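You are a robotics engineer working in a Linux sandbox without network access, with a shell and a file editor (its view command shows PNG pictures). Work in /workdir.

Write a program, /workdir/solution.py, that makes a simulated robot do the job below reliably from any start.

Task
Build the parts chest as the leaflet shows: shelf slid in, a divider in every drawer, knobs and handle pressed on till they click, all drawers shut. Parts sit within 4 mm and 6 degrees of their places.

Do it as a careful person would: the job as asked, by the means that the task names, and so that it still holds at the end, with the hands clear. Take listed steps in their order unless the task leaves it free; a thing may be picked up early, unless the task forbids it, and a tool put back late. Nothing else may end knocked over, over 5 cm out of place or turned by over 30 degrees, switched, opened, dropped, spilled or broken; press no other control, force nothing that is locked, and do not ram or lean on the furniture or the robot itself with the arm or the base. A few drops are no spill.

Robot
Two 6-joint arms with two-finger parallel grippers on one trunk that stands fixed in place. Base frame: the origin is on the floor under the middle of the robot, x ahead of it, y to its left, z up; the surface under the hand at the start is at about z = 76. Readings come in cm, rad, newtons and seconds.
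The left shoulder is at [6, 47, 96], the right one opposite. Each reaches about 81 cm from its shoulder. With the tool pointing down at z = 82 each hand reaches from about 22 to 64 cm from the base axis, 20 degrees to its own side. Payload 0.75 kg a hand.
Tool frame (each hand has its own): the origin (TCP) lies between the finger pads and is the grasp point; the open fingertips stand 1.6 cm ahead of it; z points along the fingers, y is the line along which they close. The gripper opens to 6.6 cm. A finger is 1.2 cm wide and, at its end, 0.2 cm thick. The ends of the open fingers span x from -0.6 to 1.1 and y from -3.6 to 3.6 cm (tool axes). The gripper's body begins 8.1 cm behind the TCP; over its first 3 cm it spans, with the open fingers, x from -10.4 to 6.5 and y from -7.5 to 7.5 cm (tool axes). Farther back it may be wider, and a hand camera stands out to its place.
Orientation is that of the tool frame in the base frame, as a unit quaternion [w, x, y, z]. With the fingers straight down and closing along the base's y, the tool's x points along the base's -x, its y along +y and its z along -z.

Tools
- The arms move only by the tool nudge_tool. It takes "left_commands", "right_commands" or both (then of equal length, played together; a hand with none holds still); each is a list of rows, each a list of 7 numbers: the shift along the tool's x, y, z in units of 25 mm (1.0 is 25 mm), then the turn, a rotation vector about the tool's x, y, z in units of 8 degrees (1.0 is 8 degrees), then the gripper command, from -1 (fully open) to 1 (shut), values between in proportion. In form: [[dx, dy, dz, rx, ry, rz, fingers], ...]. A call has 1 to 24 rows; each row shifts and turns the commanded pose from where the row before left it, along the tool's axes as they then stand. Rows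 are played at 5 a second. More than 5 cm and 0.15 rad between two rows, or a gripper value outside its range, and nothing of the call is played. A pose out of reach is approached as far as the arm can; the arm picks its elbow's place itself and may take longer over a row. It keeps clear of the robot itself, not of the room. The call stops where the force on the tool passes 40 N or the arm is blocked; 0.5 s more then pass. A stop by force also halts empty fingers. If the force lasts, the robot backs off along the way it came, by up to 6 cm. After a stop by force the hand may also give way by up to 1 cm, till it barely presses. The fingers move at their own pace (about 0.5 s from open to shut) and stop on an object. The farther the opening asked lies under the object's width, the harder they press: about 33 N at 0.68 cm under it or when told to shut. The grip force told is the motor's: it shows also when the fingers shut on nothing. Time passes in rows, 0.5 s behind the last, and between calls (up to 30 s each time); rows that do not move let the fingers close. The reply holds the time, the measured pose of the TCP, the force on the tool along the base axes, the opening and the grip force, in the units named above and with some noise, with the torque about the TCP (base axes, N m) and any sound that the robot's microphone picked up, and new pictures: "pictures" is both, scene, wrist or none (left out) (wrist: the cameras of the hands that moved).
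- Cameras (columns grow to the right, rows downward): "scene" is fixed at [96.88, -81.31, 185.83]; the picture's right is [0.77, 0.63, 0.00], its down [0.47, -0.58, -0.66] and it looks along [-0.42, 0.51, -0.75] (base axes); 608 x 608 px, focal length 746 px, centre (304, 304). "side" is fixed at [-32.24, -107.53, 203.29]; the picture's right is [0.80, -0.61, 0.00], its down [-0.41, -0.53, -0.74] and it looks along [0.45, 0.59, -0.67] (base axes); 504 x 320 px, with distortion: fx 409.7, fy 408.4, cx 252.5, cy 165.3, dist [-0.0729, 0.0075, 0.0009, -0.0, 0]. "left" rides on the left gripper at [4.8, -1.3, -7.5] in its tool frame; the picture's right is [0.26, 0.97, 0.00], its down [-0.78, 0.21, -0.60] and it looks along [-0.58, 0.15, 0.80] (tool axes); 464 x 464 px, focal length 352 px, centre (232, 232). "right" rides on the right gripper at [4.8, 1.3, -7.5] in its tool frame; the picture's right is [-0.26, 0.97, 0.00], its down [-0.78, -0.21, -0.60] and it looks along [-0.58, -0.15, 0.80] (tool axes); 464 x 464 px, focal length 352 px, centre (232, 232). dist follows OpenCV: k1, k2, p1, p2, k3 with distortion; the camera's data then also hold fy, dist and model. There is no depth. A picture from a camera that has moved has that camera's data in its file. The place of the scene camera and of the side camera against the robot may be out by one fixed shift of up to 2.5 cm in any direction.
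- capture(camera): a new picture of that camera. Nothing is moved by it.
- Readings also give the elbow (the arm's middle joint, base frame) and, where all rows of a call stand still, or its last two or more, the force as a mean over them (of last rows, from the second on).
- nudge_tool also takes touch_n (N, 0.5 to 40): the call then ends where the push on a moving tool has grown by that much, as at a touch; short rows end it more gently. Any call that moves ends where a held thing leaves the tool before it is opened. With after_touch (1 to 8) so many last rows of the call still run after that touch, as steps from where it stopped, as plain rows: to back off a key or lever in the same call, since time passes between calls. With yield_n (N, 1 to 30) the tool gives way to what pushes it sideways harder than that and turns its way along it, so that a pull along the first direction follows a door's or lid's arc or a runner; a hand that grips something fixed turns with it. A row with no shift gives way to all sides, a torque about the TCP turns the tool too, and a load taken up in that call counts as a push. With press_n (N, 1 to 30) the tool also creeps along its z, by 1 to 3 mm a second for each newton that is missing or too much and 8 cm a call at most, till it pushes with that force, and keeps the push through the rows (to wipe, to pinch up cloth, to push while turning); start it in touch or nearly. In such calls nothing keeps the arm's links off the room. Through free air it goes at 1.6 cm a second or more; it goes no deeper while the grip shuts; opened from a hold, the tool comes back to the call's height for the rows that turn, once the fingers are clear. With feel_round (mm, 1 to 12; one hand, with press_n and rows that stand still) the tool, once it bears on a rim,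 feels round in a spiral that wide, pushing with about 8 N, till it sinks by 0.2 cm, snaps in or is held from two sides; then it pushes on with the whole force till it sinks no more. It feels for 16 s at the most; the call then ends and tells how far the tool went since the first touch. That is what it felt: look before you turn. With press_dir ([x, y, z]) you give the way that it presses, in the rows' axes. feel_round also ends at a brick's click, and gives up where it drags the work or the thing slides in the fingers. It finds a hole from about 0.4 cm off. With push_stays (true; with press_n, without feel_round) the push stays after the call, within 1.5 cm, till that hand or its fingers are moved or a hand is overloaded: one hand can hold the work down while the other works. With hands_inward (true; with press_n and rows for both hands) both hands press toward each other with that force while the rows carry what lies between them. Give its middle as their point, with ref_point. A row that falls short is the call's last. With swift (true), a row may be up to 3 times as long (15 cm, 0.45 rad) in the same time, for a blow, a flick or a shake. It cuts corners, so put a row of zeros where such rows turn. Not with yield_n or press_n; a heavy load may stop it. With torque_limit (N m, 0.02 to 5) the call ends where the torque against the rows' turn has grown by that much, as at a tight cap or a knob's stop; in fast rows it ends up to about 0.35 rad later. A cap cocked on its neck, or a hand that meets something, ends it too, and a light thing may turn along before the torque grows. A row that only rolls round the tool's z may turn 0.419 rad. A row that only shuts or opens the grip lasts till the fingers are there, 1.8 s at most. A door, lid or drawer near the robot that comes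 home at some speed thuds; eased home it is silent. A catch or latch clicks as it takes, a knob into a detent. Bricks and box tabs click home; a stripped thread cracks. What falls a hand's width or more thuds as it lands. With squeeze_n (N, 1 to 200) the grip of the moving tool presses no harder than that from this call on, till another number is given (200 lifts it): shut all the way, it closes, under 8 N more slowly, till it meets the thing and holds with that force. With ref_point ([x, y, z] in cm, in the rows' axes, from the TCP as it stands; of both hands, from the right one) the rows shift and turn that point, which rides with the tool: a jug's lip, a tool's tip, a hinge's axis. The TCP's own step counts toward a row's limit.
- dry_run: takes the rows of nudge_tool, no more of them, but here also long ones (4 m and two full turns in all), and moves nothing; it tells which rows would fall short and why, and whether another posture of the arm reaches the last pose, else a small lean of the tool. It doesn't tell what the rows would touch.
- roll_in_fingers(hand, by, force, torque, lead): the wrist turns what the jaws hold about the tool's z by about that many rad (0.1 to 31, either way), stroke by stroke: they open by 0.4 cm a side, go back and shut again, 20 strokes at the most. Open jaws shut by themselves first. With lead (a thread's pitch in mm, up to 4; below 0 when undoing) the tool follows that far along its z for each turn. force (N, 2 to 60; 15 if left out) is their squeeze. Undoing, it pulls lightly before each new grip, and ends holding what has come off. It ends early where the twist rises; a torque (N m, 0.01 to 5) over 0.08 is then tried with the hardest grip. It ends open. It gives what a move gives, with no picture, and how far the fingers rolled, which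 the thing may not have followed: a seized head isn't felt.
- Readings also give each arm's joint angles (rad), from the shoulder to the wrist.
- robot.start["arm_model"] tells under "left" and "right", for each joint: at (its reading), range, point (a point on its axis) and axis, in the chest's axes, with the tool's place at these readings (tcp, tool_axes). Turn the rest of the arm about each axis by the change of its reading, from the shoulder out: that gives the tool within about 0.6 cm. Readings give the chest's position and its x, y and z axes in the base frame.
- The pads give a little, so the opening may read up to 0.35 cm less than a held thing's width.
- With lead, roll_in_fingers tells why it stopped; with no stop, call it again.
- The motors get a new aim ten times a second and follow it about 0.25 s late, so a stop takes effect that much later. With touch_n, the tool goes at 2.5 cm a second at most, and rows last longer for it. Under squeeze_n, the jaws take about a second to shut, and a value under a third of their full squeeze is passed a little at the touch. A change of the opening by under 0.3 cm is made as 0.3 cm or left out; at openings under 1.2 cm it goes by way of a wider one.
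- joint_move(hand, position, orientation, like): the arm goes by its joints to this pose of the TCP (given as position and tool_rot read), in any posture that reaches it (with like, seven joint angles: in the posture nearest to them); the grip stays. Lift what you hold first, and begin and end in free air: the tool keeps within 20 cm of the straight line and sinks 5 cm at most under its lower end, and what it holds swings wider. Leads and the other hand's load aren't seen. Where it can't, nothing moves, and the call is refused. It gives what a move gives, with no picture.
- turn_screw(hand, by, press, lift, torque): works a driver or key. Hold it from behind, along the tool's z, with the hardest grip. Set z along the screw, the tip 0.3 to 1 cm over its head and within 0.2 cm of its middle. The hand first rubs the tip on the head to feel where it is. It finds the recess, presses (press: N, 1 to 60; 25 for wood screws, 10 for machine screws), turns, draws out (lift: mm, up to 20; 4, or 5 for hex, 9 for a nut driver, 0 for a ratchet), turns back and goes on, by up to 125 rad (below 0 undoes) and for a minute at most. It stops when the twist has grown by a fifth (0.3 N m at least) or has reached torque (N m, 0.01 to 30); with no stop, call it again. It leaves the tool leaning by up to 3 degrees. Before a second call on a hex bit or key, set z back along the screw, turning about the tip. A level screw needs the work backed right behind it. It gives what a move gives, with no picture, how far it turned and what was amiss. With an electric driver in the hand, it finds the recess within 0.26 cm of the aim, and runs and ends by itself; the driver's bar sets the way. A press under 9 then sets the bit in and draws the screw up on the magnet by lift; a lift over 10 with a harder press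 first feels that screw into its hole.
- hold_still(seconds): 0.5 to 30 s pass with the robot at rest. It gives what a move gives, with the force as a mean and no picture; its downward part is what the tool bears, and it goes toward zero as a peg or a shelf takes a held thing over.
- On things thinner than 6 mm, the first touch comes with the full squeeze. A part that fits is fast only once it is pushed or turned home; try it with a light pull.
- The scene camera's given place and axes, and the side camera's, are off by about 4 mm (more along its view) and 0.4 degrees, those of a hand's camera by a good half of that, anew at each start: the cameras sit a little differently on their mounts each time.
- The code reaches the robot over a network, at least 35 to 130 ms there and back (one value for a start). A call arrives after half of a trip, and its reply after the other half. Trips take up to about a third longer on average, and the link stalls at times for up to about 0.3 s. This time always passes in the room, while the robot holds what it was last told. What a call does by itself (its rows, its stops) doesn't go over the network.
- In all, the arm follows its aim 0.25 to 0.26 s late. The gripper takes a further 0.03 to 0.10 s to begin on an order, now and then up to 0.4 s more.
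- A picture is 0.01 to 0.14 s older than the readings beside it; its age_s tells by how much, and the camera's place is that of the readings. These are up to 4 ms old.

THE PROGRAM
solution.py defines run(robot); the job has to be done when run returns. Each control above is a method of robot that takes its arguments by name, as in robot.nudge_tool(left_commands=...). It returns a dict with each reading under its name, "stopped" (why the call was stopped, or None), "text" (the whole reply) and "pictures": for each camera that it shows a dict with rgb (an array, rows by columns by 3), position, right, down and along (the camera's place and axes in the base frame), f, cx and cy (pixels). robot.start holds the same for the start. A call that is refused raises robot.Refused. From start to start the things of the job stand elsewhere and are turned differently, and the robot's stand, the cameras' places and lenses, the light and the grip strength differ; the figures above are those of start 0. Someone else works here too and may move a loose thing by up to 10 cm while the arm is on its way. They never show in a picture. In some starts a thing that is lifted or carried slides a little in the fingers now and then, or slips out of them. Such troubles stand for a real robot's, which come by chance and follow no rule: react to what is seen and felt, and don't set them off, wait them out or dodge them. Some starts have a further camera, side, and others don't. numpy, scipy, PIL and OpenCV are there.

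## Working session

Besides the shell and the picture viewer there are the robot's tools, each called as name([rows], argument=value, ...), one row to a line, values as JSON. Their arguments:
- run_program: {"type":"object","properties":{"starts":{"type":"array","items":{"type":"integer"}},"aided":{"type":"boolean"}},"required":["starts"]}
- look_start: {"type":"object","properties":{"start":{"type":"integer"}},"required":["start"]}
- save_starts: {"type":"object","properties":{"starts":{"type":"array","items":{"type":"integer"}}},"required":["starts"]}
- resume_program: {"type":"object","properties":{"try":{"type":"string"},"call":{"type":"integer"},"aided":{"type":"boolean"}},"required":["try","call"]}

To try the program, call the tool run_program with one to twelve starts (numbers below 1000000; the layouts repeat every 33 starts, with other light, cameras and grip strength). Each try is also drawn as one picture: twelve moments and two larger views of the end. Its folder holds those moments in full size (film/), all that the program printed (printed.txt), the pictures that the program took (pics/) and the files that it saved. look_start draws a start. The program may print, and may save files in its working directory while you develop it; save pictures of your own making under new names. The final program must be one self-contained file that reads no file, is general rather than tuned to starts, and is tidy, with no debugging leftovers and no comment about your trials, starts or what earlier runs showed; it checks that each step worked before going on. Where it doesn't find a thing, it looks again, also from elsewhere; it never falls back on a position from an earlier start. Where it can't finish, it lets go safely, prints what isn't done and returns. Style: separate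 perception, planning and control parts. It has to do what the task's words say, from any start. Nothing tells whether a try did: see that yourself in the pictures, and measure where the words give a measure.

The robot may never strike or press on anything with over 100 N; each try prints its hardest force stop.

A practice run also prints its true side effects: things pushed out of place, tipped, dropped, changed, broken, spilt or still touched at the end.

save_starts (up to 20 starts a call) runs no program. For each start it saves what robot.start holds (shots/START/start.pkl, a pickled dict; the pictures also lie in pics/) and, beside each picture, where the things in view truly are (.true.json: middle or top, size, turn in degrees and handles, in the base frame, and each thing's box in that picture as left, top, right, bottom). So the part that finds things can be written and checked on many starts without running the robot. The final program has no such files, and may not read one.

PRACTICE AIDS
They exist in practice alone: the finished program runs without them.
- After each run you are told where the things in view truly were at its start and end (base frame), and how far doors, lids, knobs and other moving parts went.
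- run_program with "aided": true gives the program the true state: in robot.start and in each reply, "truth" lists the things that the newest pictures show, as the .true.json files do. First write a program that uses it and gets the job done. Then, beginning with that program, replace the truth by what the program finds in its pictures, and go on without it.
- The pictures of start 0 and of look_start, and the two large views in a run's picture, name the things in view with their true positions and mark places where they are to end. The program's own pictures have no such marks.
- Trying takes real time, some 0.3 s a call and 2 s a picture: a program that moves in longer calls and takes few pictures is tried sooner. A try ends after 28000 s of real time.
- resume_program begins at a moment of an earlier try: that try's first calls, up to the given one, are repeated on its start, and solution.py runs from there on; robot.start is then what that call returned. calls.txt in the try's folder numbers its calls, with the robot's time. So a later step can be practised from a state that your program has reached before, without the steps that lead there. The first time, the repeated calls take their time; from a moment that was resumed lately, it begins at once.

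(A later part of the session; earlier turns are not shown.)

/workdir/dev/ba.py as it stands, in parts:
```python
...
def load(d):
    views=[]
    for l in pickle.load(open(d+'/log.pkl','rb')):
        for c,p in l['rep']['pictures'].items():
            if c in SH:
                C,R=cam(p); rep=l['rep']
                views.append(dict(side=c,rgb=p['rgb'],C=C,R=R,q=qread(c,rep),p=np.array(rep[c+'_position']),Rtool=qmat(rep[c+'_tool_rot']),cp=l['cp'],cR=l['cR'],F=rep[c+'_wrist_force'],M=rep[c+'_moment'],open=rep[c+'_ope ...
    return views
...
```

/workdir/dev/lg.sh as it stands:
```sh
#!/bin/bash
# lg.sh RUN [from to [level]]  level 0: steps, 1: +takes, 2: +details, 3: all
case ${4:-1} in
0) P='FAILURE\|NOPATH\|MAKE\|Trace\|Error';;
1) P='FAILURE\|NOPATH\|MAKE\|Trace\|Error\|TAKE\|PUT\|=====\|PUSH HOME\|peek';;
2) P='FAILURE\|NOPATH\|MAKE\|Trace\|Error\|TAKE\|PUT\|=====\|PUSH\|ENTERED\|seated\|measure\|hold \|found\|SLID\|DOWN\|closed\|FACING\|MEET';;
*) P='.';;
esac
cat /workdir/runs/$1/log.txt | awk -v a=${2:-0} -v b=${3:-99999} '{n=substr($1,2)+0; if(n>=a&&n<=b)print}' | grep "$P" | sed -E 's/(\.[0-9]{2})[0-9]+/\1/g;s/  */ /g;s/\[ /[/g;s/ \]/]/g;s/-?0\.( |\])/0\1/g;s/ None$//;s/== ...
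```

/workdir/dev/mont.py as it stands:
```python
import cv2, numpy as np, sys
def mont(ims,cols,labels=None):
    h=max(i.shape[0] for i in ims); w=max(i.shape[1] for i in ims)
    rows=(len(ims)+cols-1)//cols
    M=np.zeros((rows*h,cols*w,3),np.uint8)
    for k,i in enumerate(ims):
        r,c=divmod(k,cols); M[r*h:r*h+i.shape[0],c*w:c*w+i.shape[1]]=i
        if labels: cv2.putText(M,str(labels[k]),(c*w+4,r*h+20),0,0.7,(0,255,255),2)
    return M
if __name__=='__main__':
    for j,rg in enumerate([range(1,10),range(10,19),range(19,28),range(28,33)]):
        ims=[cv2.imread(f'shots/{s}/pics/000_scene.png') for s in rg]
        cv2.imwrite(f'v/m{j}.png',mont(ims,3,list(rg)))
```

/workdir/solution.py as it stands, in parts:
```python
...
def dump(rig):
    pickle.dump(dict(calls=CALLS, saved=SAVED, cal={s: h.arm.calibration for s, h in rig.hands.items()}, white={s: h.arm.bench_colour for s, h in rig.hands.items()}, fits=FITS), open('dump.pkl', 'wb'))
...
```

```bash
cd /workdir/dev; for s in 302 310 311 315 318 321 322 323 326 327 329; do echo == $s; W=190 ./lg.sh 033_start$s 0 99999 0 | sed 's/ cpu.*//'; done
```

```text
== 302
631 FAILURE the knob is not where it was fit_knob>fetch>take>close_on>measure
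== 310
22 MAKE ROOM for case drawer
43 MAKE WAY knob
63 MAKE WAY knob
182 MAKE ROOM for drawer handle
== 311
746 FAILURE the drawer is not seen where it was fit_knob>sight>vet
1190 MAKE WAY drawer
1213 FAILURE the case is not where it was fit_drawer>shift>carry>take>close_on>measure
== 315
22 MAKE ROOM for case knob
43 MAKE ROOM for case knob
1056 MAKE ROOM for knob case
1143 FAILURE the drawer is not seen where it was fit_knob>sight>vet
== 318
22 MAKE WAY knob
1280 MAKE ROOM for knob case
1304 MAKE ROOM for knob drawer
== 321
701 FAILURE stopped in row 3 (left hand): the held thing left the tool; the commanded pose is now the measured one fit_knob>travel_and_look>travel>go>follow>follow>run
978 MAKE ROOM for knob case
1081 MAKE ROOM for case drawer
== 322
281 FAILURE the drawer is not where it was fit_divider>shift>carry>take>close_on>measure
1499 FAILURE the handle has slid in the fingers fit_handle>enter>attempts>sight>vet
1526 MAKE ROOM for case handle
== 323
1032 FAILURE the knob does not go in fit_knob>attempts
1446 MAKE WAY handle
== 326
968 MAKE ROOM for knob case
1259 FAILURE stopped in row 5 (left hand): the held thing left the tool; the commanded pose is now the measured one fit_drawer>slide_in>travel>go>follow>follow>run
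== 327
551 FAILURE the drawer has slid in the fingers fit_divider>shift>carry>take>check_hold
713 FAILURE stopped in row 4 (left hand): the held thing left the tool; the commanded pose is now the measured one fit_divider>store_drawers>shift>carry>put>travel_and_look>travel>go>follow>
1692 FAILURE stopped in row 4 (right hand): the held thing left the tool; the commanded pose is now the measured one fit_handle>travel>go>follow>follow>run
== 329
147 MAKE ROOM for drawer handle
```

```bash
cd /workdir/dev; cat t_hd.py | head -30; ls /workdir/runs/033_start302/pics | head -3;  ls /workdir/runs/033_start302/pics | wc -l; cat > t_end.py <<'E'
import sys,cv2,glob,numpy as np
from mont import mont
ims=[];lab=[]
for r in sys.argv[1:]:
    f=sorted(glob.glob(r+'/film/*.png'))[-1]; im=cv2.imread(f)
    h=cv2.cvtColor(im,cv2.COLOR_BGR2HSV)
    m=((h[...,0]>55)&(h[...,0]<85)&(h[...,1]>60)&(h[...,2]>25)).astype(np.uint8)
    m=cv2.morphologyEx(m,cv2.MORPH_OPEN,np.ones((5,5)))
    n,l,st,c=cv2.connectedComponentsWithStats(m); k=1+st[1:,4].argmax(); x,y=c[k]
    R=75; M=np.array([[2.1,0,157-2.1*x],[0,2.1,157-2.1*(y-8)]])
    ims.append(cv2.warpAffine(im,M,(315,315),flags=cv2.INTER_CUBIC)); lab.append(r.split('start')[-1])
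cv2.imwrite('/workdir/v/a.png',mont(ims,4,lab))
E
python3 t_end.py /workdir/runs/033_*
```

```text
import sys,glob,re
for d in sorted(sum([glob.glob(f'/workdir/runs/{r}_start*') for r in sys.argv[1:]],[])):
    L=open(d+'/log.txt').read().splitlines()
    idx=[i for i,l in enumerate(L) if '===== fitting a handle' in l]
    for i in idx:
        j=next((k for k in range(i+1,len(L)) if '=====' in L[k]),len(L)); S=L[i:j]
        tk=[l for l in S if 'TAKE handle' in l]; w=[l for l in S if 'WATCH' in l]; h=[l for l in S if 'hold handle' in l]
        if not tk or not any('SIGHT' in l for l in S): continue
        en=[re.search(r'ENTERED (\S+)',l)[1] for l in S if 'ENTERED' in l]
        k=next((k for k in range(j+1,len(L)) if '=====' in L[k]),len(L)); P=[l.split()[2] for l in L[j:k] if re.search(r'PUSH \d',l)] if j<len(L) and 'handle' in L[j] else []
        sq=lambda s:re.sub(r'\s+',' ',s)
        first=[l for l in S if 'SIGHT' in l][0].split()[0]
        print(d.split('/')[-1][:3]+'_'+d.split('start')[-1],first,sq(tk[-1]).split('handle ')[1].split(' 0.0 [')[0].replace(' ]',']'),'W',sq(w[0]).split('WATCH ')[1] if w else None,'H',' '.join(sq(h[-1]).split()[-3:]) if h else '','E',','.join(en[:5]),len(en),'P',len(P))
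000_left.json
000_left.png
000_right.json
954Traceback (most recent call last):
  File "/workdir/dev/t_end.py", line 9, in <module>
    n,l,st,c=cv2.connectedComponentsWithStats(m); k=1+st[1:,4].argmax(); x,y=c[k]
                                                      ~~~~~~~~~~~~~~~^^
ValueError: attempt to get argmax of an empty sequence
```

View /workdir/v/a.png

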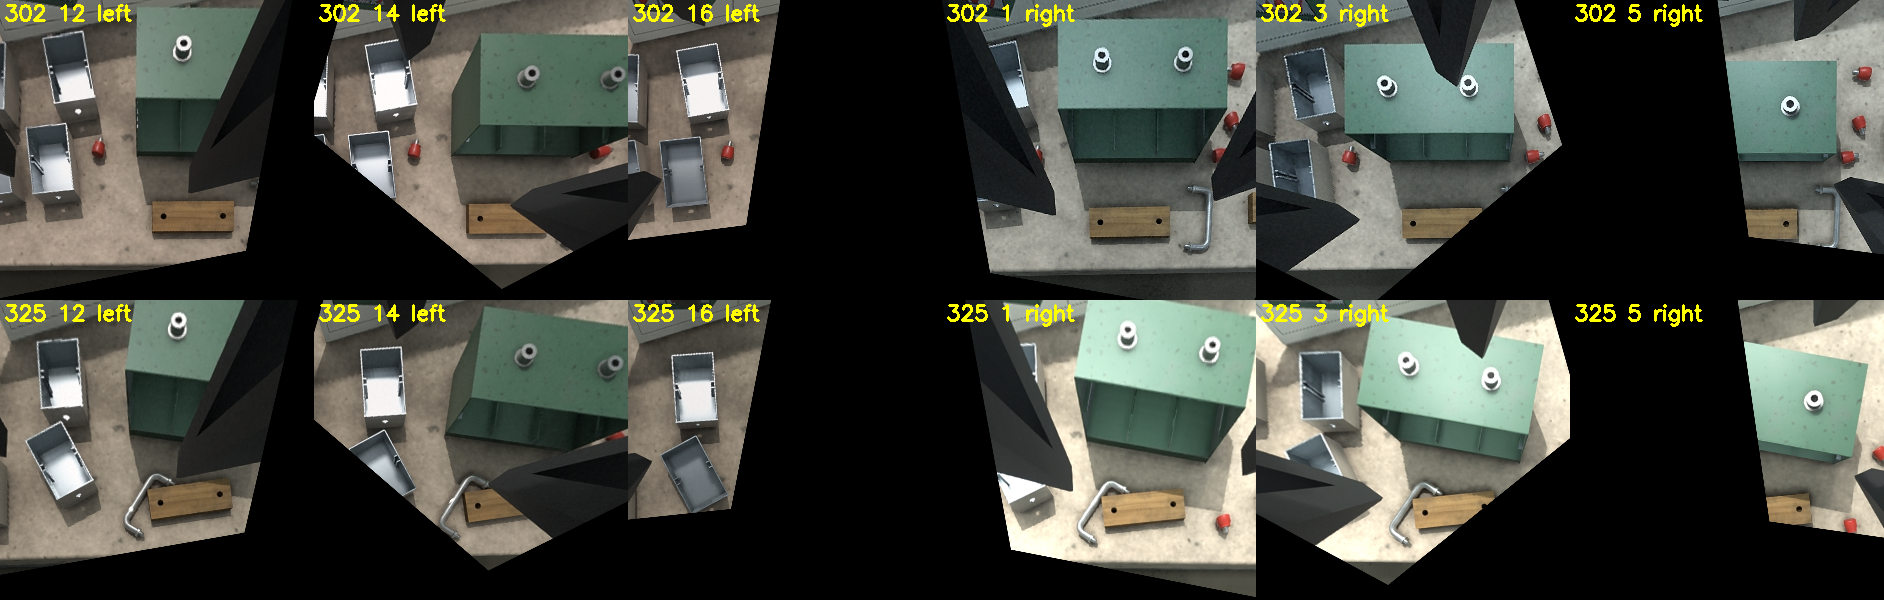

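```bash
cd /workdir/dev; ls /workdir/runs/033_start302/pics | tail -4; cat > t_end.py <<'E'
import sys,cv2,glob,numpy as np
from mont import mont
ims=[];lab=[]
for r in sys.argv[1:]:
    P=[p for p in glob.glob(r+'/pics/*.png') if 'left' in p or 'right' in p]
    P.sort(key=lambda p:int(p.split('/')[-1].split('_')[0]))
    im=cv2.rotate(cv2.imread(P[-1]),cv2.ROTATE_180)
    ims.append((255*(cv2.resize(im,(330,330),interpolation=cv2.INTER_AREA)/255.)**.75).astype(np.uint8)); lab.append(r.split('start')[-1])
cv2.imwrite('/workdir/v/a.png',mont(ims,4,lab))
E
python3 t_end.py /workdir/runs/033_*
```

```text
991_left.json
991_left.png
998_left.json
998_left.png
```

View /workdir/v/a.png

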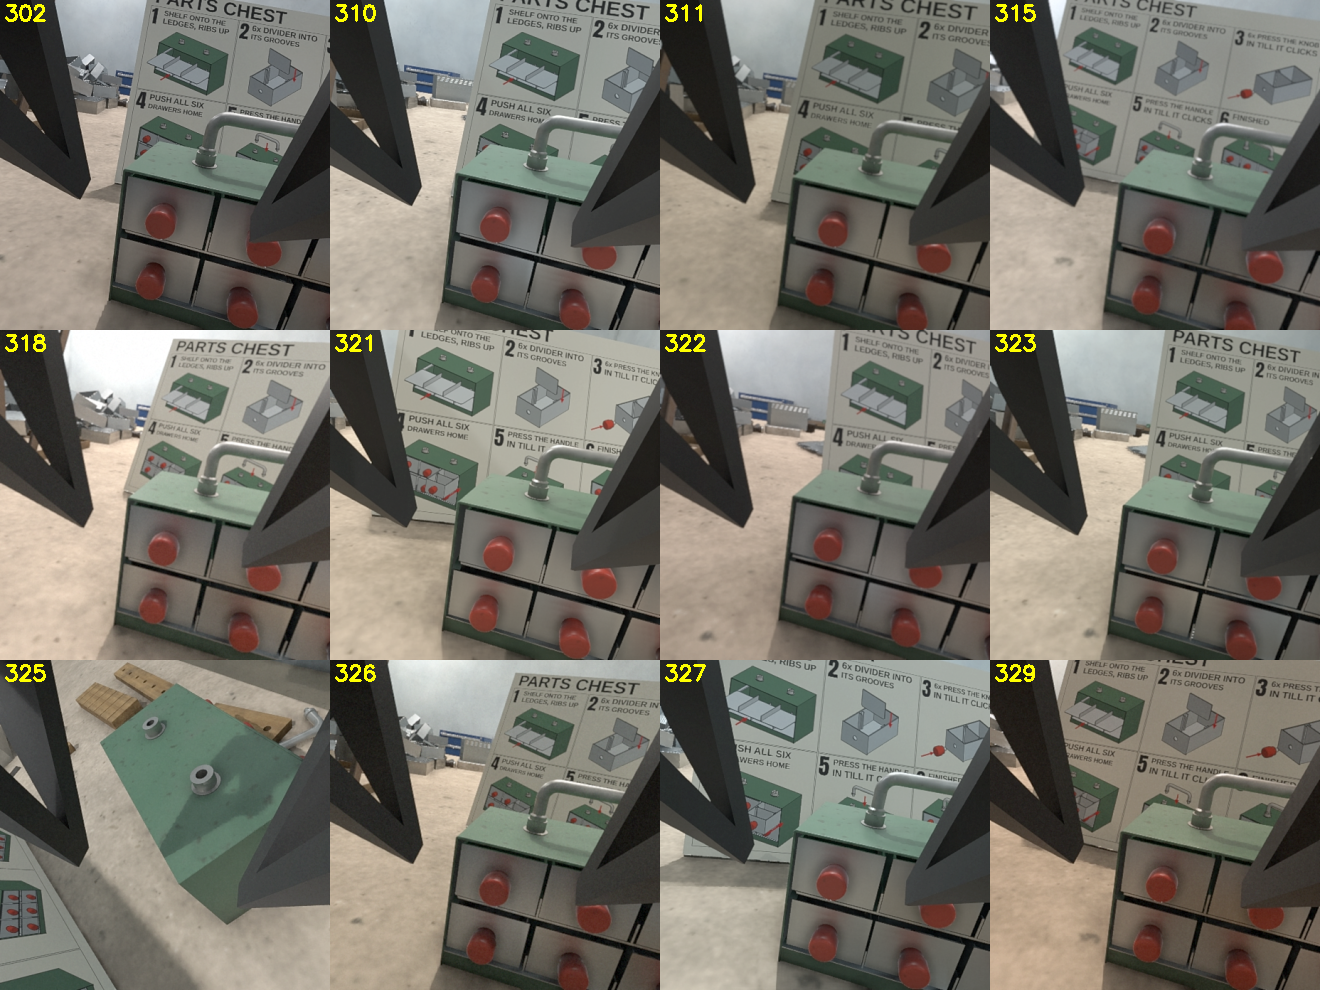

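```bash
cd /workdir/dev; cp -r src src_034; python3 final.py /workdir/solution.py; wc /workdir/solution.py; head -40 /workdir/solution.py; grep -n "log(\|keep(\|shot(\|open(\|pickle" /workdir/solution.py | head
```

```text
unused local worth {'relief'}
unused []
undefined set()
lines 3426 over 120: 0 max 120
  3426  21069 173692 /workdir/solution.py
"""Builds the parts chest: shelf, six dividers, six knobs, six drawers and the handle, in this order."""

import collections
import contextlib
import copy
import functools
import itertools
import math

import cv2
import numpy as np
from scipy import sparse
from scipy.sparse import csgraph

cv2.setNumThreads(1)


class Failure(Exception):
    """A step did not work."""


# A fit or a plan whose numbers degenerate counts as a failed step, too
MISHAPS = (Failure, ValueError, cv2.error)


# ---------------------------------------------------------------------------
# Geometry: poses are 4 x 4 matrices, lengths are in cm, angles in rad
# ---------------------------------------------------------------------------

X, Y, Z = np.eye(3)
DEG = math.pi / 180
TABLE_Z = 76.0


def rotation(vector):
    return cv2.Rodrigues(np.asarray(vector, float))[0]


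def rotation_vector(matrix):
    axis = 0.5 * np.array([matrix[2, 1] - matrix[1, 2], matrix[0, 2] - matrix[2, 0],
523:        logs = cv2.log(cv2.GaussianBlur(balanced, (0, 0), 0.7))
595:    logs = np.log(pixels[(pixels.mean(1) > 90) & (pixels.max(1) < 250)] + 1)
```

run_program(starts=[400,401,402,403,404,405,406,407,408,409,410,411])

```text
start 400: the program ran to its end; ended at 2462 s after 1575 calls; force stops 0; side effects: none; picture: runs/034_start400/film.png
truly, at the start (base frame, cm): chest case middle [58.0, 8.3, 81.3], turned -93.0 degrees; ribbed shelf middle [68.7, -25.1, 77.9], turned 91.0 degrees; small steel drawer middle [45.0, 43.2, 77.8], turned -83.0 degrees; drawer divider middle [52.2, -16.2, 78.4], turned -97.0 degrees; small steel drawer middle [41.6, 32.0, 77.8], turned -90.0 degrees; drawer divider middle [51.8, -19.4, 78.4], turned -97.0 degrees; small steel drawer middle [42.5, 22.5, 77.8], turned -68.0 degrees; drawer divider middle [51.4, -22.6, 78.4], turned -97.0 degrees; small steel drawer middle [65.5, 43.7, 77.8], turned -67.0 degrees; drawer divider middle [51.0, -25.7, 78.4], turned -97.0 degrees; small steel drawer middle [57.3, 32.4, 77.8], turned -80.0 degrees; drawer divider middle [50.6, -28.9, 78.4], turned -97.0 degrees; small steel drawer middle [55.7, 23.7, 77.8], turned -80.0 degrees; drawer divider middle [50.2, -32.1, 78.4], turned -97.0 degrees; red knob middle [44.5, -7.9, 76.8], turned -130.0 degrees; red knob middle [39.3, -7.3, 76.9], turned 95.0 degrees
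truly, at the end (base frame, cm): chest case middle [53.1, 4.4, 81.3], turned -85.0 degrees; ribbed shelf middle [53.2, 4.3, 82.2], turned 95.0 degrees; small steel drawer middle [52.7, 9.9, 79.2], turned -85.0 degrees; drawer divider middle [53.4, 4.3, 83.5], turned 5.0 degrees; small steel drawer middle [53.6, -1.3, 79.2], turned -85.0 degrees; small steel drawer middle [52.7, 9.9, 83.5], turned -85.0 degrees; drawer divider middle [53.5, 4.2, 79.2], turned 5.0 degrees; small steel drawer middle [53.2, 4.4, 83.5], turned -85.0 degrees; drawer divider middle [53.0, 9.8, 79.2], turned -175.0 degrees; small steel drawer middle [53.6, -1.2, 83.5], turned -85.0 degrees; drawer divider middle [53.9, -1.3, 79.2], turned -176.0 degrees; small steel drawer middle [53.2, 4.3, 79.2], turned -85.0 degrees; drawer divider middle [53.0, 9.8, 83.5], turned 5.0 degrees; red knob middle [48.1, 9.5, 79.2], turned -85.0 degrees; red knob middle [49.0, -1.6, 83.5], turned -85.0 degrees; red knob middle [49.0, -1.7, 79.2], turned -85.0 degrees
The chest is built.

start 401: the program ran to its end; ended at 2489 s after 1548 calls; force stops 0; side effects: none; picture: runs/034_start401/film.png
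truly, at the start (base frame, cm): chest case middle [54.6, -5.9, 81.3], turned -91.0 degrees; ribbed shelf middle [69.1, -32.5, 77.9], turned 59.0 degrees; small steel drawer middle [41.6, 28.9, 77.8], turned -92.0 degrees; drawer divider middle [52.3, -25.1, 78.4], turned -89.0 degrees; small steel drawer middle [47.6, 21.2, 77.8], turned -82.0 degrees; drawer divider middle [52.3, -28.3, 78.4], turned -89.0 degrees; small steel drawer middle [48.0, 13.4, 77.8], turned -84.0 degrees; drawer divider middle [52.4, -31.5, 78.4], turned -89.0 degrees; small steel drawer middle [62.5, 30.8, 77.8], turned -93.0 degrees; drawer divider middle [52.4, -34.7, 78.4], turned -89.0 degrees; small steel drawer middle [58.4, 21.5, 77.8], turned -92.0 degrees; drawer divider middle [52.4, -37.9, 78.4], turned -89.0 degrees; small steel drawer middle [59.3, 11.0, 77.8], turned -80.0 degrees; drawer divider middle [52.4, -41.1, 78.4], turned -89.0 degrees; red knob middle [51.1, 7.7, 76.9], turned 102.0 degrees; red knob middle [69.8, -48.8, 76.8], turned 134.0 degrees
truly, at the end (base frame, cm): chest case middle [53.5, 5.6, 81.3], turned -92.0 degrees; ribbed shelf middle [53.5, 5.6, 82.2], turned 88.0 degrees; small steel drawer middle [53.3, -0.1, 83.5], turned -92.0 degrees; drawer divider middle [53.6, -0.2, 79.2], turned -2.0 degrees; small steel drawer middle [53.5, 5.6, 83.5], turned -92.0 degrees; drawer divider middle [54.0, 11.2, 83.5], turned -2.0 degrees; small steel drawer middle [53.5, 5.6, 79.2], turned -92.0 degrees; drawer divider middle [54.0, 11.3, 79.2], turned -2.0 degrees; small steel drawer middle [53.7, 11.3, 79.2], turned -92.0 degrees; drawer divider middle [53.8, 5.6, 83.5], turned -2.0 degrees; small steel drawer middle [53.3, -0.1, 79.2], turned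 -92.0 degrees; drawer divider middle [53.6, -0.1, 83.5], turned -3.0 degrees; small steel drawer middle [53.7, 11.2, 83.5], turned -92.0 degrees; drawer divider middle [53.8, 5.7, 79.2], turned -2.0 degrees; red knob middle [48.7, 0.1, 83.5], turned 88.0 degrees; red knob middle [48.9, 5.8, 83.5], turned 88.0 degrees
The chest is built.

start 402: the program ran to its end; ended at 2372 s after 1506 calls; force stops 0; side effects: none; picture: runs/034_start402/film.png
truly, at the start (base frame, cm): chest case middle [54.9, -5.1, 81.3], turned 84.0 degrees; ribbed shelf middle [62.0, -48.3, 77.8], turned -91.0 degrees; small steel drawer middle [44.3, 31.4, 77.8], turned -86.0 degrees; drawer divider middle [50.9, -26.3, 78.4], turned -87.0 degrees; small steel drawer middle [44.8, 20.6, 77.8], turned -91.0 degrees; drawer divider middle [51.1, -29.5, 78.4], turned -87.0 degrees; small steel drawer middle [41.4, 8.6, 77.8], turned -100.0 degrees; drawer divider middle [51.2, -32.7, 78.4], turned -87.0 degrees; small steel drawer middle [70.6, 27.0, 77.8], turned -52.0 degrees; drawer divider middle [51.4, -35.9, 78.4], turned -87.0 degrees; small steel drawer middle [56.4, 25.3, 77.8], turned -67.0 degrees; drawer divider middle [51.5, -39.1, 78.4], turned -87.0 degrees; small steel drawer middle [58.3, 12.0, 77.8], turned -82.0 degrees; drawer divider middle [51.7, -42.3, 78.4], turned -87.0 degrees; red knob middle [44.7, -16.7, 76.8], turned -135.0 degrees; red knob middle [57.0, -17.1, 76.9], turned 95.0 degrees
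truly, at the end (base frame, cm): chest case middle [54.3, 0.3, 81.3], turned -103.0 degrees; ribbed shelf middle [54.3, 0.3, 82.2], turned -103.0 degrees; small steel drawer middle [55.7, 5.9, 79.2], turned -103.0 degrees; drawer divider middle [54.7, 0.2, 83.5], turned -13.0 degrees; small steel drawer middle [55.7, 5.8, 83.5], turned -103.0 degrees; drawer divider middle [54.7, 0.4, 79.2], turned -14.0 degrees; small steel drawer middle [53.0, -5.1, 83.5], turned -104.0 degrees; drawer divider middle [55.9, 5.9, 79.2], turned -13.0 degrees; small steel drawer middle [54.4, 0.4, 83.5], turned -103.0 degrees; drawer divider middle [53.3, -5.3, 79.2], turned -14.0 degrees; small steel drawer middle [53.0, -5.2, 79.2], turned -103.0 degrees; drawer divider middle [56.0, 5.7, 83.5], turned -13.0 degrees; small steel drawer middle [54.4, 0.4, 79.2], turned -103.0 degrees; red knob middle [51.2, 6.9, 79.2], turned -103.0 degrees; red knob middle [48.6, -4.1, 79.2], turned -103.0 degrees; red knob middle [51.2, 6.9, 83.5], turned -103.0 degrees
The chest is built.

start 403: the program ran to its end; ended at 2109 s after 1452 calls; force stops 0; side effects: none; picture: runs/034_start403/film.png
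truly, at the start (base frame, cm): chest case middle [59.5, -7.4, 81.3], turned -85.0 degrees; ribbed shelf middle [54.7, -55.7, 76.7], turned 161.0 degrees; small steel drawer middle [44.6, 27.8, 77.8], turned -89.0 degrees; drawer divider middle [53.3, -30.9, 78.4], turned -90.0 degrees; small steel drawer middle [42.8, 17.8, 77.8], turned -84.0 degrees; drawer divider middle [53.3, -34.1, 78.4], turned -90.0 degrees; small steel drawer middle [47.7, 8.7, 77.8], turned -86.0 degrees; drawer divider middle [53.2, -37.3, 78.4], turned -90.0 degrees; small steel drawer middle [58.1, 28.1, 77.8], turned -80.0 degrees; drawer divider middle [53.2, -40.5, 78.4], turned -90.0 degrees; small steel drawer middle [54.4, 18.0, 77.8], turned -109.0 degrees; drawer divider middle [53.2, -43.7, 78.4], turned -90.0 degrees; small steel drawer middle [58.8, 6.5, 77.8], turned -100.0 degrees; drawer divider middle [53.2, -46.9, 78.4], turned -90.0 degrees; red knob middle [57.5, -21.3, 76.8], turned -164.0 degrees; red knob middle [38.8, -1.7, 76.9], turned -155.0 degrees
truly, at the end (base frame, cm): chest case middle [45.6, 9.8, 81.3], turned -87.0 degrees; ribbed shelf middle [45.6, 9.7, 82.2], turned 93.0 degrees; small steel drawer middle [45.3, 15.5, 79.2], turned -87.0 degrees; drawer divider middle [46.2, 4.2, 83.5], turned 3.0 degrees; small steel drawer middle [45.6, 9.7, 83.5], turned -87.0 degrees; drawer divider middle [45.7, 15.3, 83.5], turned 3.0 degrees; small steel drawer middle [45.6, 9.8, 79.2], turned -87.0 degrees; drawer divider middle [45.6, 15.5, 79.2], turned -176.0 degrees; small steel drawer middle [45.3, 15.3, 83.5], turned -87.0 degrees; drawer divider middle [46.2, 4.1, 79.2], turned 2.0 degrees; small steel drawer middle [45.9, 4.1, 79.2], turned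 -87.0 degrees; drawer divider middle [46.0, 9.8, 79.2], turned 3.0 degrees; small steel drawer middle [45.9, 4.2, 83.5], turned -87.0 degrees; drawer divider middle [46.0, 9.7, 83.5], turned 3.0 degrees; red knob middle [41.0, 9.5, 83.5], turned 93.0 degrees; red knob middle [41.3, 3.8, 79.2], turned 93.0 degrees
The chest is built.

start 404: the program ran to its end; ended at 2675 s after 1767 calls; force stops 0; side effects: none; picture: runs/034_start404/film.png
truly, at the start (base frame, cm): chest case middle [56.9, -1.9, 81.3], turned 105.0 degrees; ribbed shelf middle [67.3, -23.1, 77.7], turned 19.0 degrees; small steel drawer middle [45.5, 42.0, 77.8], turned -73.0 degrees; drawer divider middle [50.1, -18.0, 78.4], turned -88.0 degrees; small steel drawer middle [42.0, 32.9, 77.8], turned -106.0 degrees; drawer divider middle [50.2, -21.2, 78.4], turned -88.0 degrees; small steel drawer middle [53.0, 13.9, 77.8], turned -68.0 degrees; drawer divider middle [50.3, -24.4, 78.4], turned -88.0 degrees; small steel drawer middle [62.5, 40.9, 77.8], turned -91.0 degrees; drawer divider middle [50.4, -27.6, 78.4], turned -88.0 degrees; small steel drawer middle [58.1, 32.3, 77.8], turned -86.0 degrees; drawer divider middle [50.5, -30.8, 78.4], turned -88.0 degrees; small steel drawer middle [54.2, 25.1, 77.8], turned -87.0 degrees; drawer divider middle [50.6, -34.0, 78.4], turned -88.0 degrees; red knob middle [39.6, -4.1, 76.8], turned 166.0 degrees; red knob middle [47.5, -2.3, 76.8], turned -167.0 degrees
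truly, at the end (base frame, cm): chest case middle [50.4, -0.3, 81.3], turned -106.0 degrees; ribbed shelf middle [50.3, -0.4, 82.2], turned -106.0 degrees; small steel drawer middle [48.9, -5.7, 79.2], turned -106.0 degrees; drawer divider middle [50.7, -0.4, 79.2], turned -16.0 degrees; small steel drawer middle [52.0, 5.1, 79.2], turned -106.0 degrees; drawer divider middle [49.1, -5.9, 83.5], turned -16.0 degrees; small steel drawer middle [52.0, 5.0, 83.5], turned -106.0 degrees; drawer divider middle [52.3, 5.0, 79.2], turned 164.0 degrees; small steel drawer middle [48.9, -5.8, 83.5], turned -106.0 degrees; drawer divider middle [52.3, 5.0, 83.5], turned -17.0 degrees; small steel drawer middle [50.4, -0.4, 83.5], turned -106.0 degrees; drawer divider middle [50.7, -0.6, 83.5], turned -16.0 degrees; small steel drawer middle [50.5, -0.3, 79.2], turned -106.0 degrees; drawer divider middle [49.1, -5.8, 79.2], turned 163.0 degrees; red knob middle [44.4, -4.4, 79.2], turned -106.0 degrees; red knob middle [46.0, 1.0, 79.2], turned -106.0 degrees
The chest is built.

start 405: the program ran to its end; ended at 2537 s after 1668 calls; force stops 0; side effects: none; picture: runs/034_start405/film.png
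truly, at the start (base frame, cm): chest case middle [54.8, -20.6, 81.3], turned -85.0 degrees; ribbed shelf middle [61.4, -43.8, 78.3], turned -88.0 degrees; small steel drawer middle [46.1, 20.9, 77.8], turned -86.0 degrees; drawer divider middle [51.8, -35.4, 78.4], turned -88.0 degrees; small steel drawer middle [42.6, 13.3, 77.8], turned -88.0 degrees; drawer divider middle [51.9, -38.6, 78.4], turned -88.0 degrees; small steel drawer middle [43.1, 3.2, 77.8], turned -99.0 degrees; drawer divider middle [52.0, -41.8, 78.4], turned -88.0 degrees; small steel drawer middle [59.2, 20.8, 77.8], turned -76.0 degrees; drawer divider middle [52.1, -45.0, 78.4], turned -88.0 degrees; small steel drawer middle [57.0, 12.4, 77.8], turned -92.0 degrees; drawer divider middle [52.2, -48.2, 78.4], turned -88.0 degrees; small steel drawer middle [60.5, -5.7, 77.8], turned -82.0 degrees; drawer divider middle [52.3, -51.4, 78.4], turned -88.0 degrees; red knob middle [46.0, -62.4, 76.8], turned -132.0 degrees; red knob middle [38.1, -53.4, 76.9], turned -40.0 degrees
truly, at the end (base frame, cm): chest case middle [45.2, 1.7, 81.3], turned -88.0 degrees; ribbed shelf middle [45.1, 1.6, 82.2], turned -87.0 degrees; small steel drawer middle [45.4, -3.9, 83.5], turned -87.0 degrees; drawer divider middle [45.7, -4.0, 79.2], turned -178.0 degrees; small steel drawer middle [45.0, 7.2, 83.5], turned -88.0 degrees; drawer divider middle [45.5, 1.7, 79.2], turned 1.0 degrees; small steel drawer middle [45.2, 1.6, 83.5], turned -88.0 degrees; drawer divider middle [45.3, 7.4, 79.2], turned 2.0 degrees; small steel drawer middle [45.2, 1.7, 79.2], turned -88.0 degrees; drawer divider middle [45.7, -3.9, 83.5], turned -177.0 degrees; small steel drawer middle [45.0, 7.3, 79.2], turned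 -88.0 degrees; drawer divider middle [45.3, 7.1, 83.5], turned 3.0 degrees; small steel drawer middle [45.4, -4.0, 79.2], turned -88.0 degrees; drawer divider middle [45.5, 1.6, 83.5], turned 2.0 degrees; red knob middle [40.8, -4.2, 83.5], turned 93.0 degrees; red knob middle [40.4, 7.1, 79.2], turned 92.0 degrees
The chest is built.

start 406: the program ran to its end; ended at 2638 s after 1666 calls; force stops 0; side effects: none; picture: runs/034_start406/film.png
truly, at the start (base frame, cm): chest case middle [54.4, -2.6, 81.3], turned 105.0 degrees; ribbed shelf middle [64.4, -34.2, 78.1], turned 110.0 degrees; small steel drawer middle [44.5, 42.4, 77.8], turned -101.0 degrees; drawer divider middle [52.0, -17.0, 78.4], turned -90.0 degrees; small steel drawer middle [45.8, 30.8, 77.8], turned -81.0 degrees; drawer divider middle [52.0, -20.2, 78.4], turned -90.0 degrees; small steel drawer middle [46.8, 23.1, 77.8], turned -94.0 degrees; drawer divider middle [52.0, -23.4, 78.4], turned -90.0 degrees; small steel drawer middle [63.5, 43.2, 77.8], turned -111.0 degrees; drawer divider middle [52.0, -26.6, 78.4], turned -90.0 degrees; small steel drawer middle [58.0, 34.0, 77.8], turned -79.0 degrees; drawer divider middle [52.0, -29.8, 78.4], turned -90.0 degrees; small steel drawer middle [59.7, 21.9, 77.8], turned -109.0 degrees; drawer divider middle [52.0, -33.0, 78.4], turned -90.0 degrees; red knob middle [37.3, -31.5, 76.8], turned -146.0 degrees; red knob middle [44.6, 13.5, 76.9], turned -20.0 degrees
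truly, at the end (base frame, cm): chest case middle [50.2, 4.9, 81.3], turned -76.0 degrees; ribbed shelf middle [50.2, 4.9, 82.2], turned 104.0 degrees; small steel drawer middle [51.5, -0.5, 79.2], turned -76.0 degrees; drawer divider middle [50.5, 5.0, 83.5], turned -165.0 degrees; small steel drawer middle [48.8, 10.5, 79.2], turned -76.0 degrees; drawer divider middle [51.8, -0.5, 79.2], turned -167.0 degrees; small steel drawer middle [50.2, 5.0, 83.5], turned -76.0 degrees; drawer divider middle [49.1, 10.5, 79.2], turned 14.0 degrees; small steel drawer middle [48.9, 10.3, 83.5], turned -76.0 degrees; drawer divider middle [49.1, 10.4, 83.5], turned 14.0 degrees; small steel drawer middle [50.2, 5.0, 79.2], turned -76.0 degrees; drawer divider middle [50.4, 5.1, 79.2], turned 14.0 degrees; small steel drawer middle [51.5, -0.5, 83.5], turned -76.0 degrees; drawer divider middle [51.8, -0.5, 83.5], turned 13.0 degrees; red knob middle [47.1, -1.6, 79.2], turned 104.0 degrees; red knob middle [45.7, 3.9, 83.5], turned 104.0 degrees
The chest is built.

start 407: the program ran to its end; ended at 2499 s after 1712 calls; force stops 0; side effects: none; picture: runs/034_start407/film.png
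truly, at the start (base frame, cm): chest case middle [59.9, -9.0, 81.3], turned -87.0 degrees; ribbed shelf middle [66.8, -37.7, 78.3], turned -71.0 degrees; small steel drawer middle [47.4, 35.4, 77.8], turned -87.0 degrees; drawer divider middle [52.6, -29.1, 78.4], turned -87.0 degrees; small steel drawer middle [43.8, 23.4, 77.8], turned -73.0 degrees; drawer divider middle [52.8, -32.3, 78.4], turned -87.0 degrees; small steel drawer middle [45.9, 11.5, 77.8], turned -62.0 degrees; drawer divider middle [53.0, -35.5, 78.4], turned -87.0 degrees; small steel drawer middle [69.3, 30.3, 77.8], turned -118.0 degrees; drawer divider middle [53.2, -38.7, 78.4], turned -87.0 degrees; small steel drawer middle [57.7, 26.5, 77.8], turned -91.0 degrees; drawer divider middle [53.3, -41.9, 78.4], turned -87.0 degrees; small steel drawer middle [58.2, 11.9, 77.8], turned -60.0 degrees; drawer divider middle [53.5, -45.1, 78.4], turned -87.0 degrees; red knob middle [47.6, -2.7, 76.8], turned 94.0 degrees; red knob middle [40.9, 3.9, 76.8], turned -134.0 degrees
truly, at the end (base frame, cm): chest case middle [57.4, -5.1, 81.3], turned -121.0 degrees; ribbed shelf middle [57.4, -5.2, 82.2], turned -121.0 degrees; small steel drawer middle [57.4, -5.2, 79.2], turned -121.0 degrees; drawer divider middle [57.6, -5.6, 83.5], turned -31.0 degrees; small steel drawer middle [54.5, -10.0, 83.5], turned -121.0 degrees; drawer divider middle [60.6, -0.4, 79.2], turned -31.0 degrees; small steel drawer middle [60.2, -0.5, 83.5], turned -121.0 degrees; drawer divider middle [57.7, -5.4, 79.2], turned -31.0 degrees; small steel drawer middle [60.4, -0.3, 79.2], turned -121.0 degrees; drawer divider middle [54.7, -10.2, 79.2], turned -31.0 degrees; small steel drawer middle [54.5,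 -10.0, 79.2], turned -121.0 degrees; drawer divider middle [54.7, -10.2, 83.5], turned -31.0 degrees; small steel drawer middle [57.3, -5.3, 83.5], turned -121.0 degrees; drawer divider middle [60.5, -0.7, 83.5], turned -32.0 degrees; red knob middle [56.3, 1.9, 83.5], turned 59.0 degrees; red knob middle [53.4, -2.8, 79.2], turned 59.0 degrees
The chest is built.

start 408: the program ran to its end; ended at 2185 s after 1516 calls; force stops 1, the hardest at 40 N; side effects: none; picture: runs/034_start408/film.png
truly, at the start (base frame, cm): chest case middle [53.9, -5.8, 81.3], turned -123.0 degrees; ribbed shelf middle [64.4, -42.1, 78.3], turned 89.0 degrees; small steel drawer middle [47.1, 28.8, 77.8], turned -92.0 degrees; drawer divider middle [53.0, -26.8, 78.4], turned -88.0 degrees; small steel drawer middle [47.2, 21.4, 77.8], turned -91.0 degrees; drawer divider middle [53.1, -30.0, 78.4], turned -88.0 degrees; small steel drawer middle [46.5, 9.7, 77.8], turned -72.0 degrees; drawer divider middle [53.2, -33.2, 78.4], turned -88.0 degrees; small steel drawer middle [66.7, 33.1, 77.8], turned -77.0 degrees; drawer divider middle [53.3, -36.4, 78.4], turned -88.0 degrees; small steel drawer middle [58.9, 20.6, 77.8], turned -92.0 degrees; drawer divider middle [53.4, -39.6, 78.4], turned -88.0 degrees; small steel drawer middle [58.8, 13.1, 77.8], turned -88.0 degrees; drawer divider middle [53.5, -42.8, 78.4], turned -88.0 degrees; red knob middle [36.4, -45.5, 76.8], turned 109.0 degrees; red knob middle [46.6, -50.8, 76.8], turned 89.0 degrees
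truly, at the end (base frame, cm): chest case middle [51.9, 6.4, 81.3], turned -87.0 degrees; ribbed shelf middle [51.9, 6.4, 82.2], turned 93.0 degrees; small steel drawer middle [52.2, 0.9, 83.5], turned -87.0 degrees; drawer divider middle [52.2, 6.5, 79.2], turned 3.0 degrees; small steel drawer middle [52.0, 6.5, 83.5], turned -87.0 degrees; drawer divider middle [51.9, 12.2, 79.2], turned 3.0 degrees; small steel drawer middle [51.7, 11.9, 83.5], turned -87.0 degrees; drawer divider middle [52.5, 0.9, 79.2], turned 3.0 degrees; small steel drawer middle [52.0, 6.4, 79.2], turned -87.0 degrees; drawer divider middle [52.0, 11.9, 83.5], turned 3.0 degrees; small steel drawer middle [52.2, 0.9, 79.2], turned -87.0 degrees; drawer divider middle [52.5, 0.9, 83.5], turned -177.0 degrees; small steel drawer middle [51.6, 12.1, 79.2], turned -87.0 degrees; drawer divider middle [52.2, 6.5, 83.5], turned 3.0 degrees; red knob middle [47.4, 6.2, 83.5], turned -87.0 degrees; red knob middle [47.1, 11.7, 83.5], turned -87.0 degrees
The chest is built.

start 409: the program ran to its end; ended at 2471 s after 1591 calls; force stops 0; side effects: none; picture: runs/034_start409/film.png
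truly, at the start (base frame, cm): chest case middle [56.5, -22.8, 81.3], turned 94.0 degrees; ribbed shelf middle [71.5, -47.5, 77.7], turned -161.0 degrees; small steel drawer middle [44.0, 21.4, 77.8], turned -95.0 degrees; drawer divider middle [51.8, -37.9, 78.4], turned -90.0 degrees; small steel drawer middle [42.0, 12.6, 77.8], turned -82.0 degrees; drawer divider middle [51.8, -41.1, 78.4], turned -90.0 degrees; small steel drawer middle [43.2, 4.4, 77.8], turned -87.0 degrees; drawer divider middle [51.8, -44.3, 78.4], turned -90.0 degrees; small steel drawer middle [59.0, 21.8, 77.8], turned -69.0 degrees; drawer divider middle [51.8, -47.5, 78.4], turned -90.0 degrees; small steel drawer middle [57.0, 12.9, 77.8], turned -85.0 degrees; drawer divider middle [51.8, -50.7, 78.4], turned -90.0 degrees; small steel drawer middle [58.2, -1.9, 77.8], turned -91.0 degrees; drawer divider middle [51.9, -53.9, 78.4], turned -90.0 degrees; red knob middle [47.6, -21.8, 76.8], turned 144.0 degrees; red knob middle [39.6, -42.3, 76.8], turned -57.0 degrees
truly, at the end (base frame, cm): chest case middle [46.7, 1.6, 81.3], turned -103.0 degrees; ribbed shelf middle [46.7, 1.5, 82.2], turned -103.0 degrees; small steel drawer middle [48.0, 6.9, 83.5], turned -103.0 degrees; drawer divider middle [48.3, 6.8, 83.5], turned -13.0 degrees; small steel drawer middle [45.5, -3.9, 83.5], turned -103.0 degrees; drawer divider middle [47.1, 1.5, 79.2], turned -14.0 degrees; small steel drawer middle [46.7, 1.4, 83.5], turned -103.0 degrees; drawer divider middle [45.8, -3.9, 79.2], turned -13.0 degrees; small steel drawer middle [46.7, 1.5, 79.2], turned -103.0 degrees; drawer divider middle [47.0, 1.3, 83.5], turned -14.0 degrees; small steel drawer middle [45.5, -3.8, 79.2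], turned -104.0 degrees; drawer divider middle [45.8, -4.0, 83.5], turned 167.0 degrees; small steel drawer middle [48.0, 7.0, 79.2], turned -103.0 degrees; drawer divider middle [48.3, 6.9, 79.2], turned -13.0 degrees; red knob middle [41.0, -2.8, 83.5], turned -103.0 degrees; red knob middle [43.6, 7.9, 83.5], turned 77.0 degrees
The chest is built.

start 410: the program ran to its end; ended at 2371 s after 1581 calls; force stops 0; side effects: none; picture: runs/034_start410/film.png
truly, at the start (base frame, cm): chest case middle [58.1, -7.1, 81.3], turned -95.0 degrees; ribbed shelf middle [68.1, -34.8, 78.1], turned 51.0 degrees; small steel drawer middle [44.8, 33.5, 77.8], turned -86.0 degrees; drawer divider middle [51.2, -22.6, 78.4], turned -91.0 degrees; small steel drawer middle [44.1, 22.7, 77.8], turned -108.0 degrees; drawer divider middle [51.2, -25.8, 78.4], turned -91.0 degrees; small steel drawer middle [48.0, 14.0, 77.8], turned -101.0 degrees; drawer divider middle [51.1, -29.0, 78.4], turned -91.0 degrees; small steel drawer middle [67.9, 33.1, 77.8], turned -122.0 degrees; drawer divider middle [51.1, -32.2, 78.4], turned -91.0 degrees; small steel drawer middle [60.5, 22.6, 77.8], turned -70.0 degrees; drawer divider middle [51.0, -35.3, 78.4], turned -91.0 degrees; small steel drawer middle [59.5, 10.5, 77.8], turned -109.0 degrees; drawer divider middle [51.0, -38.5, 78.4], turned -91.0 degrees; red knob middle [36.8, -3.2, 76.8], turned -161.0 degrees; red knob middle [39.0, 8.2, 76.9], turned 88.0 degrees
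truly, at the end (base frame, cm): chest case middle [51.7, 1.4, 81.3], turned -94.0 degrees; ribbed shelf middle [51.7, 1.3, 82.2], turned 86.0 degrees; small steel drawer middle [52.1, 6.9, 83.5], turned -94.0 degrees; drawer divider middle [52.4, 7.1, 79.2], turned -4.0 degrees; small steel drawer middle [51.7, 1.5, 79.2], turned -94.0 degrees; drawer divider middle [51.7, -4.1, 83.5], turned -4.0 degrees; small steel drawer middle [51.7, 1.4, 83.5], turned -94.0 degrees; drawer divider middle [51.6, -4.3, 79.2], turned -5.0 degrees; small steel drawer middle [51.3, -4.2, 83.5], turned -94.0 degrees; drawer divider middle [52.5, 6.8, 83.5], turned 176.0 degrees; small steel drawer middle [52.2, 7.1, 79.2], turned -94.0 degrees; drawer divider middle [52.0, 1.3, 83.5], turned -4.0 degrees; small steel drawer middle [51.3, -4.2, 79.2], turned -95.0 degrees; drawer divider middle [52.0, 1.5, 79.2], turned -4.0 degrees; red knob middle [46.7, -3.8, 79.2], turned 85.0 degrees; red knob middle [46.7, -3.8, 83.5], turned -94.0 degrees
The chest is built.

start 411: the program ran to its end; ended at 2298 s after 1518 calls; force stops 0; side effects: none; picture: runs/034_start411/film.png
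truly, at the start (base frame, cm): chest case middle [57.7, -2.6, 81.3], turned -80.0 degrees; ribbed shelf middle [71.7, -29.3, 77.9], turned 31.0 degrees; small steel drawer middle [45.4, 33.5, 77.8], turned -70.0 degrees; drawer divider middle [53.0, -28.4, 78.4], turned -97.0 degrees; small steel drawer middle [42.6, 23.9, 77.8], turned -82.0 degrees; drawer divider middle [52.6, -31.6, 78.4], turned -97.0 degrees; small steel drawer middle [42.1, 15.5, 77.8], turned -76.0 degrees; drawer divider middle [52.2, -34.8, 78.4], turned -97.0 degrees; small steel drawer middle [56.4, 34.2, 77.8], turned -80.0 degrees; drawer divider middle [51.8, -38.0, 78.4], turned -97.0 degrees; small steel drawer middle [58.3, 24.4, 77.8], turned -103.0 degrees; drawer divider middle [51.4, -41.1, 78.4], turned -97.0 degrees; small steel drawer middle [59.9, 11.9, 77.8], turned -74.0 degrees; drawer divider middle [51.0, -44.3, 78.4], turned -97.0 degrees; red knob middle [57.7, -17.7, 76.8], turned -132.0 degrees; red knob middle [45.0, -16.4, 76.8], turned -115.0 degrees
truly, at the end (base frame, cm): chest case middle [52.9, 3.0, 81.3], turned -88.0 degrees; ribbed shelf middle [52.8, 2.9, 82.2], turned 93.0 degrees; small steel drawer middle [53.0, 3.0, 83.5], turned -87.0 degrees; small steel drawer middle [52.7, 8.6, 83.5], turned -88.0 degrees; drawer divider middle [53.5, -2.7, 79.2], turned 2.0 degrees; small steel drawer middle [52.7, 8.6, 79.2], turned -87.0 degrees; drawer divider middle [53.1, 8.6, 83.5], turned 2.0 degrees; small steel drawer middle [53.0, 3.1, 79.2], turned -88.0 degrees; drawer divider middle [53.0, 8.6, 79.2], turned 3.0 degrees; small steel drawer middle [53.2, -2.7, 79.2], turned -88.0 degrees; drawer divider middle [53.2, 3.0, 79.2], turned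 2.0 degrees; small steel drawer middle [53.2, -2.6, 83.5], turned -87.0 degrees; drawer divider middle [53.2, 3.0, 83.5], turned 3.0 degrees; red knob middle [48.4, 2.9, 79.2], turned -88.0 degrees; red knob middle [48.4, 2.8, 83.5], turned -87.0 degrees; red knob middle [48.6, -2.8, 79.2], turned -88.0 degrees
The chest is built.
```

```bash
cd /workdir/dev; python3 t_end.py /workdir/runs/034_*; cp /workdir/solution.py /workdir/dev/solution_034.py; head -5 /workdir/runs/034_start400/calls.txt | cut -c1-250; python3 - <<'E'
import pickle
for r in ('033_start302','033_start321'):
    C=pickle.load(open(f'/workdir/runs/{r}/dump.pkl','rb'))['calls']
    for n,(name,kw,rep) in list(enumerate(C))[::-1]:
        T=rep.get('truth') or []
        T=T['things'] if isinstance(T,dict) else T
        D=[t['centre'] for t in T if 'divider' in t['name'] and 'rack' not in t['name']]
        if len(D)==6: print(r,n,len(C),D,sorted({t['name'] for t in T})); break
E
```

```text
1 5.4 s nudge_tool
2 6.8 s nudge_tool
3 12.2 s nudge_tool
4 13.1 s nudge_tool
5 18.5 s nudge_tool
033_start302 1544 1545 [[52.9, 4.6, 83.5], [53.1, -1.0, 83.5], [53.1, -1.2, 79.2], [52.7, 10.1, 83.5], [52.9, 4.6, 79.2], [52.6, 10.1, 79.2]] ['chest case', 'drawer divider', 'red knob', 'ribbed shelf', 'small steel drawer']
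033_start321 1487 1488 [[55.9, 4.1, 83.5], [53.8, -0.7, 79.2], [55.9, 4.4, 79.2], [53.7, -1.0, 83.5], [51.6, -6.1, 79.2], [51.7, -6.1, 83.5]] ['chest case', 'drawer divider', 'red knob', 'ribbed shelf', 'small steel drawer']
```

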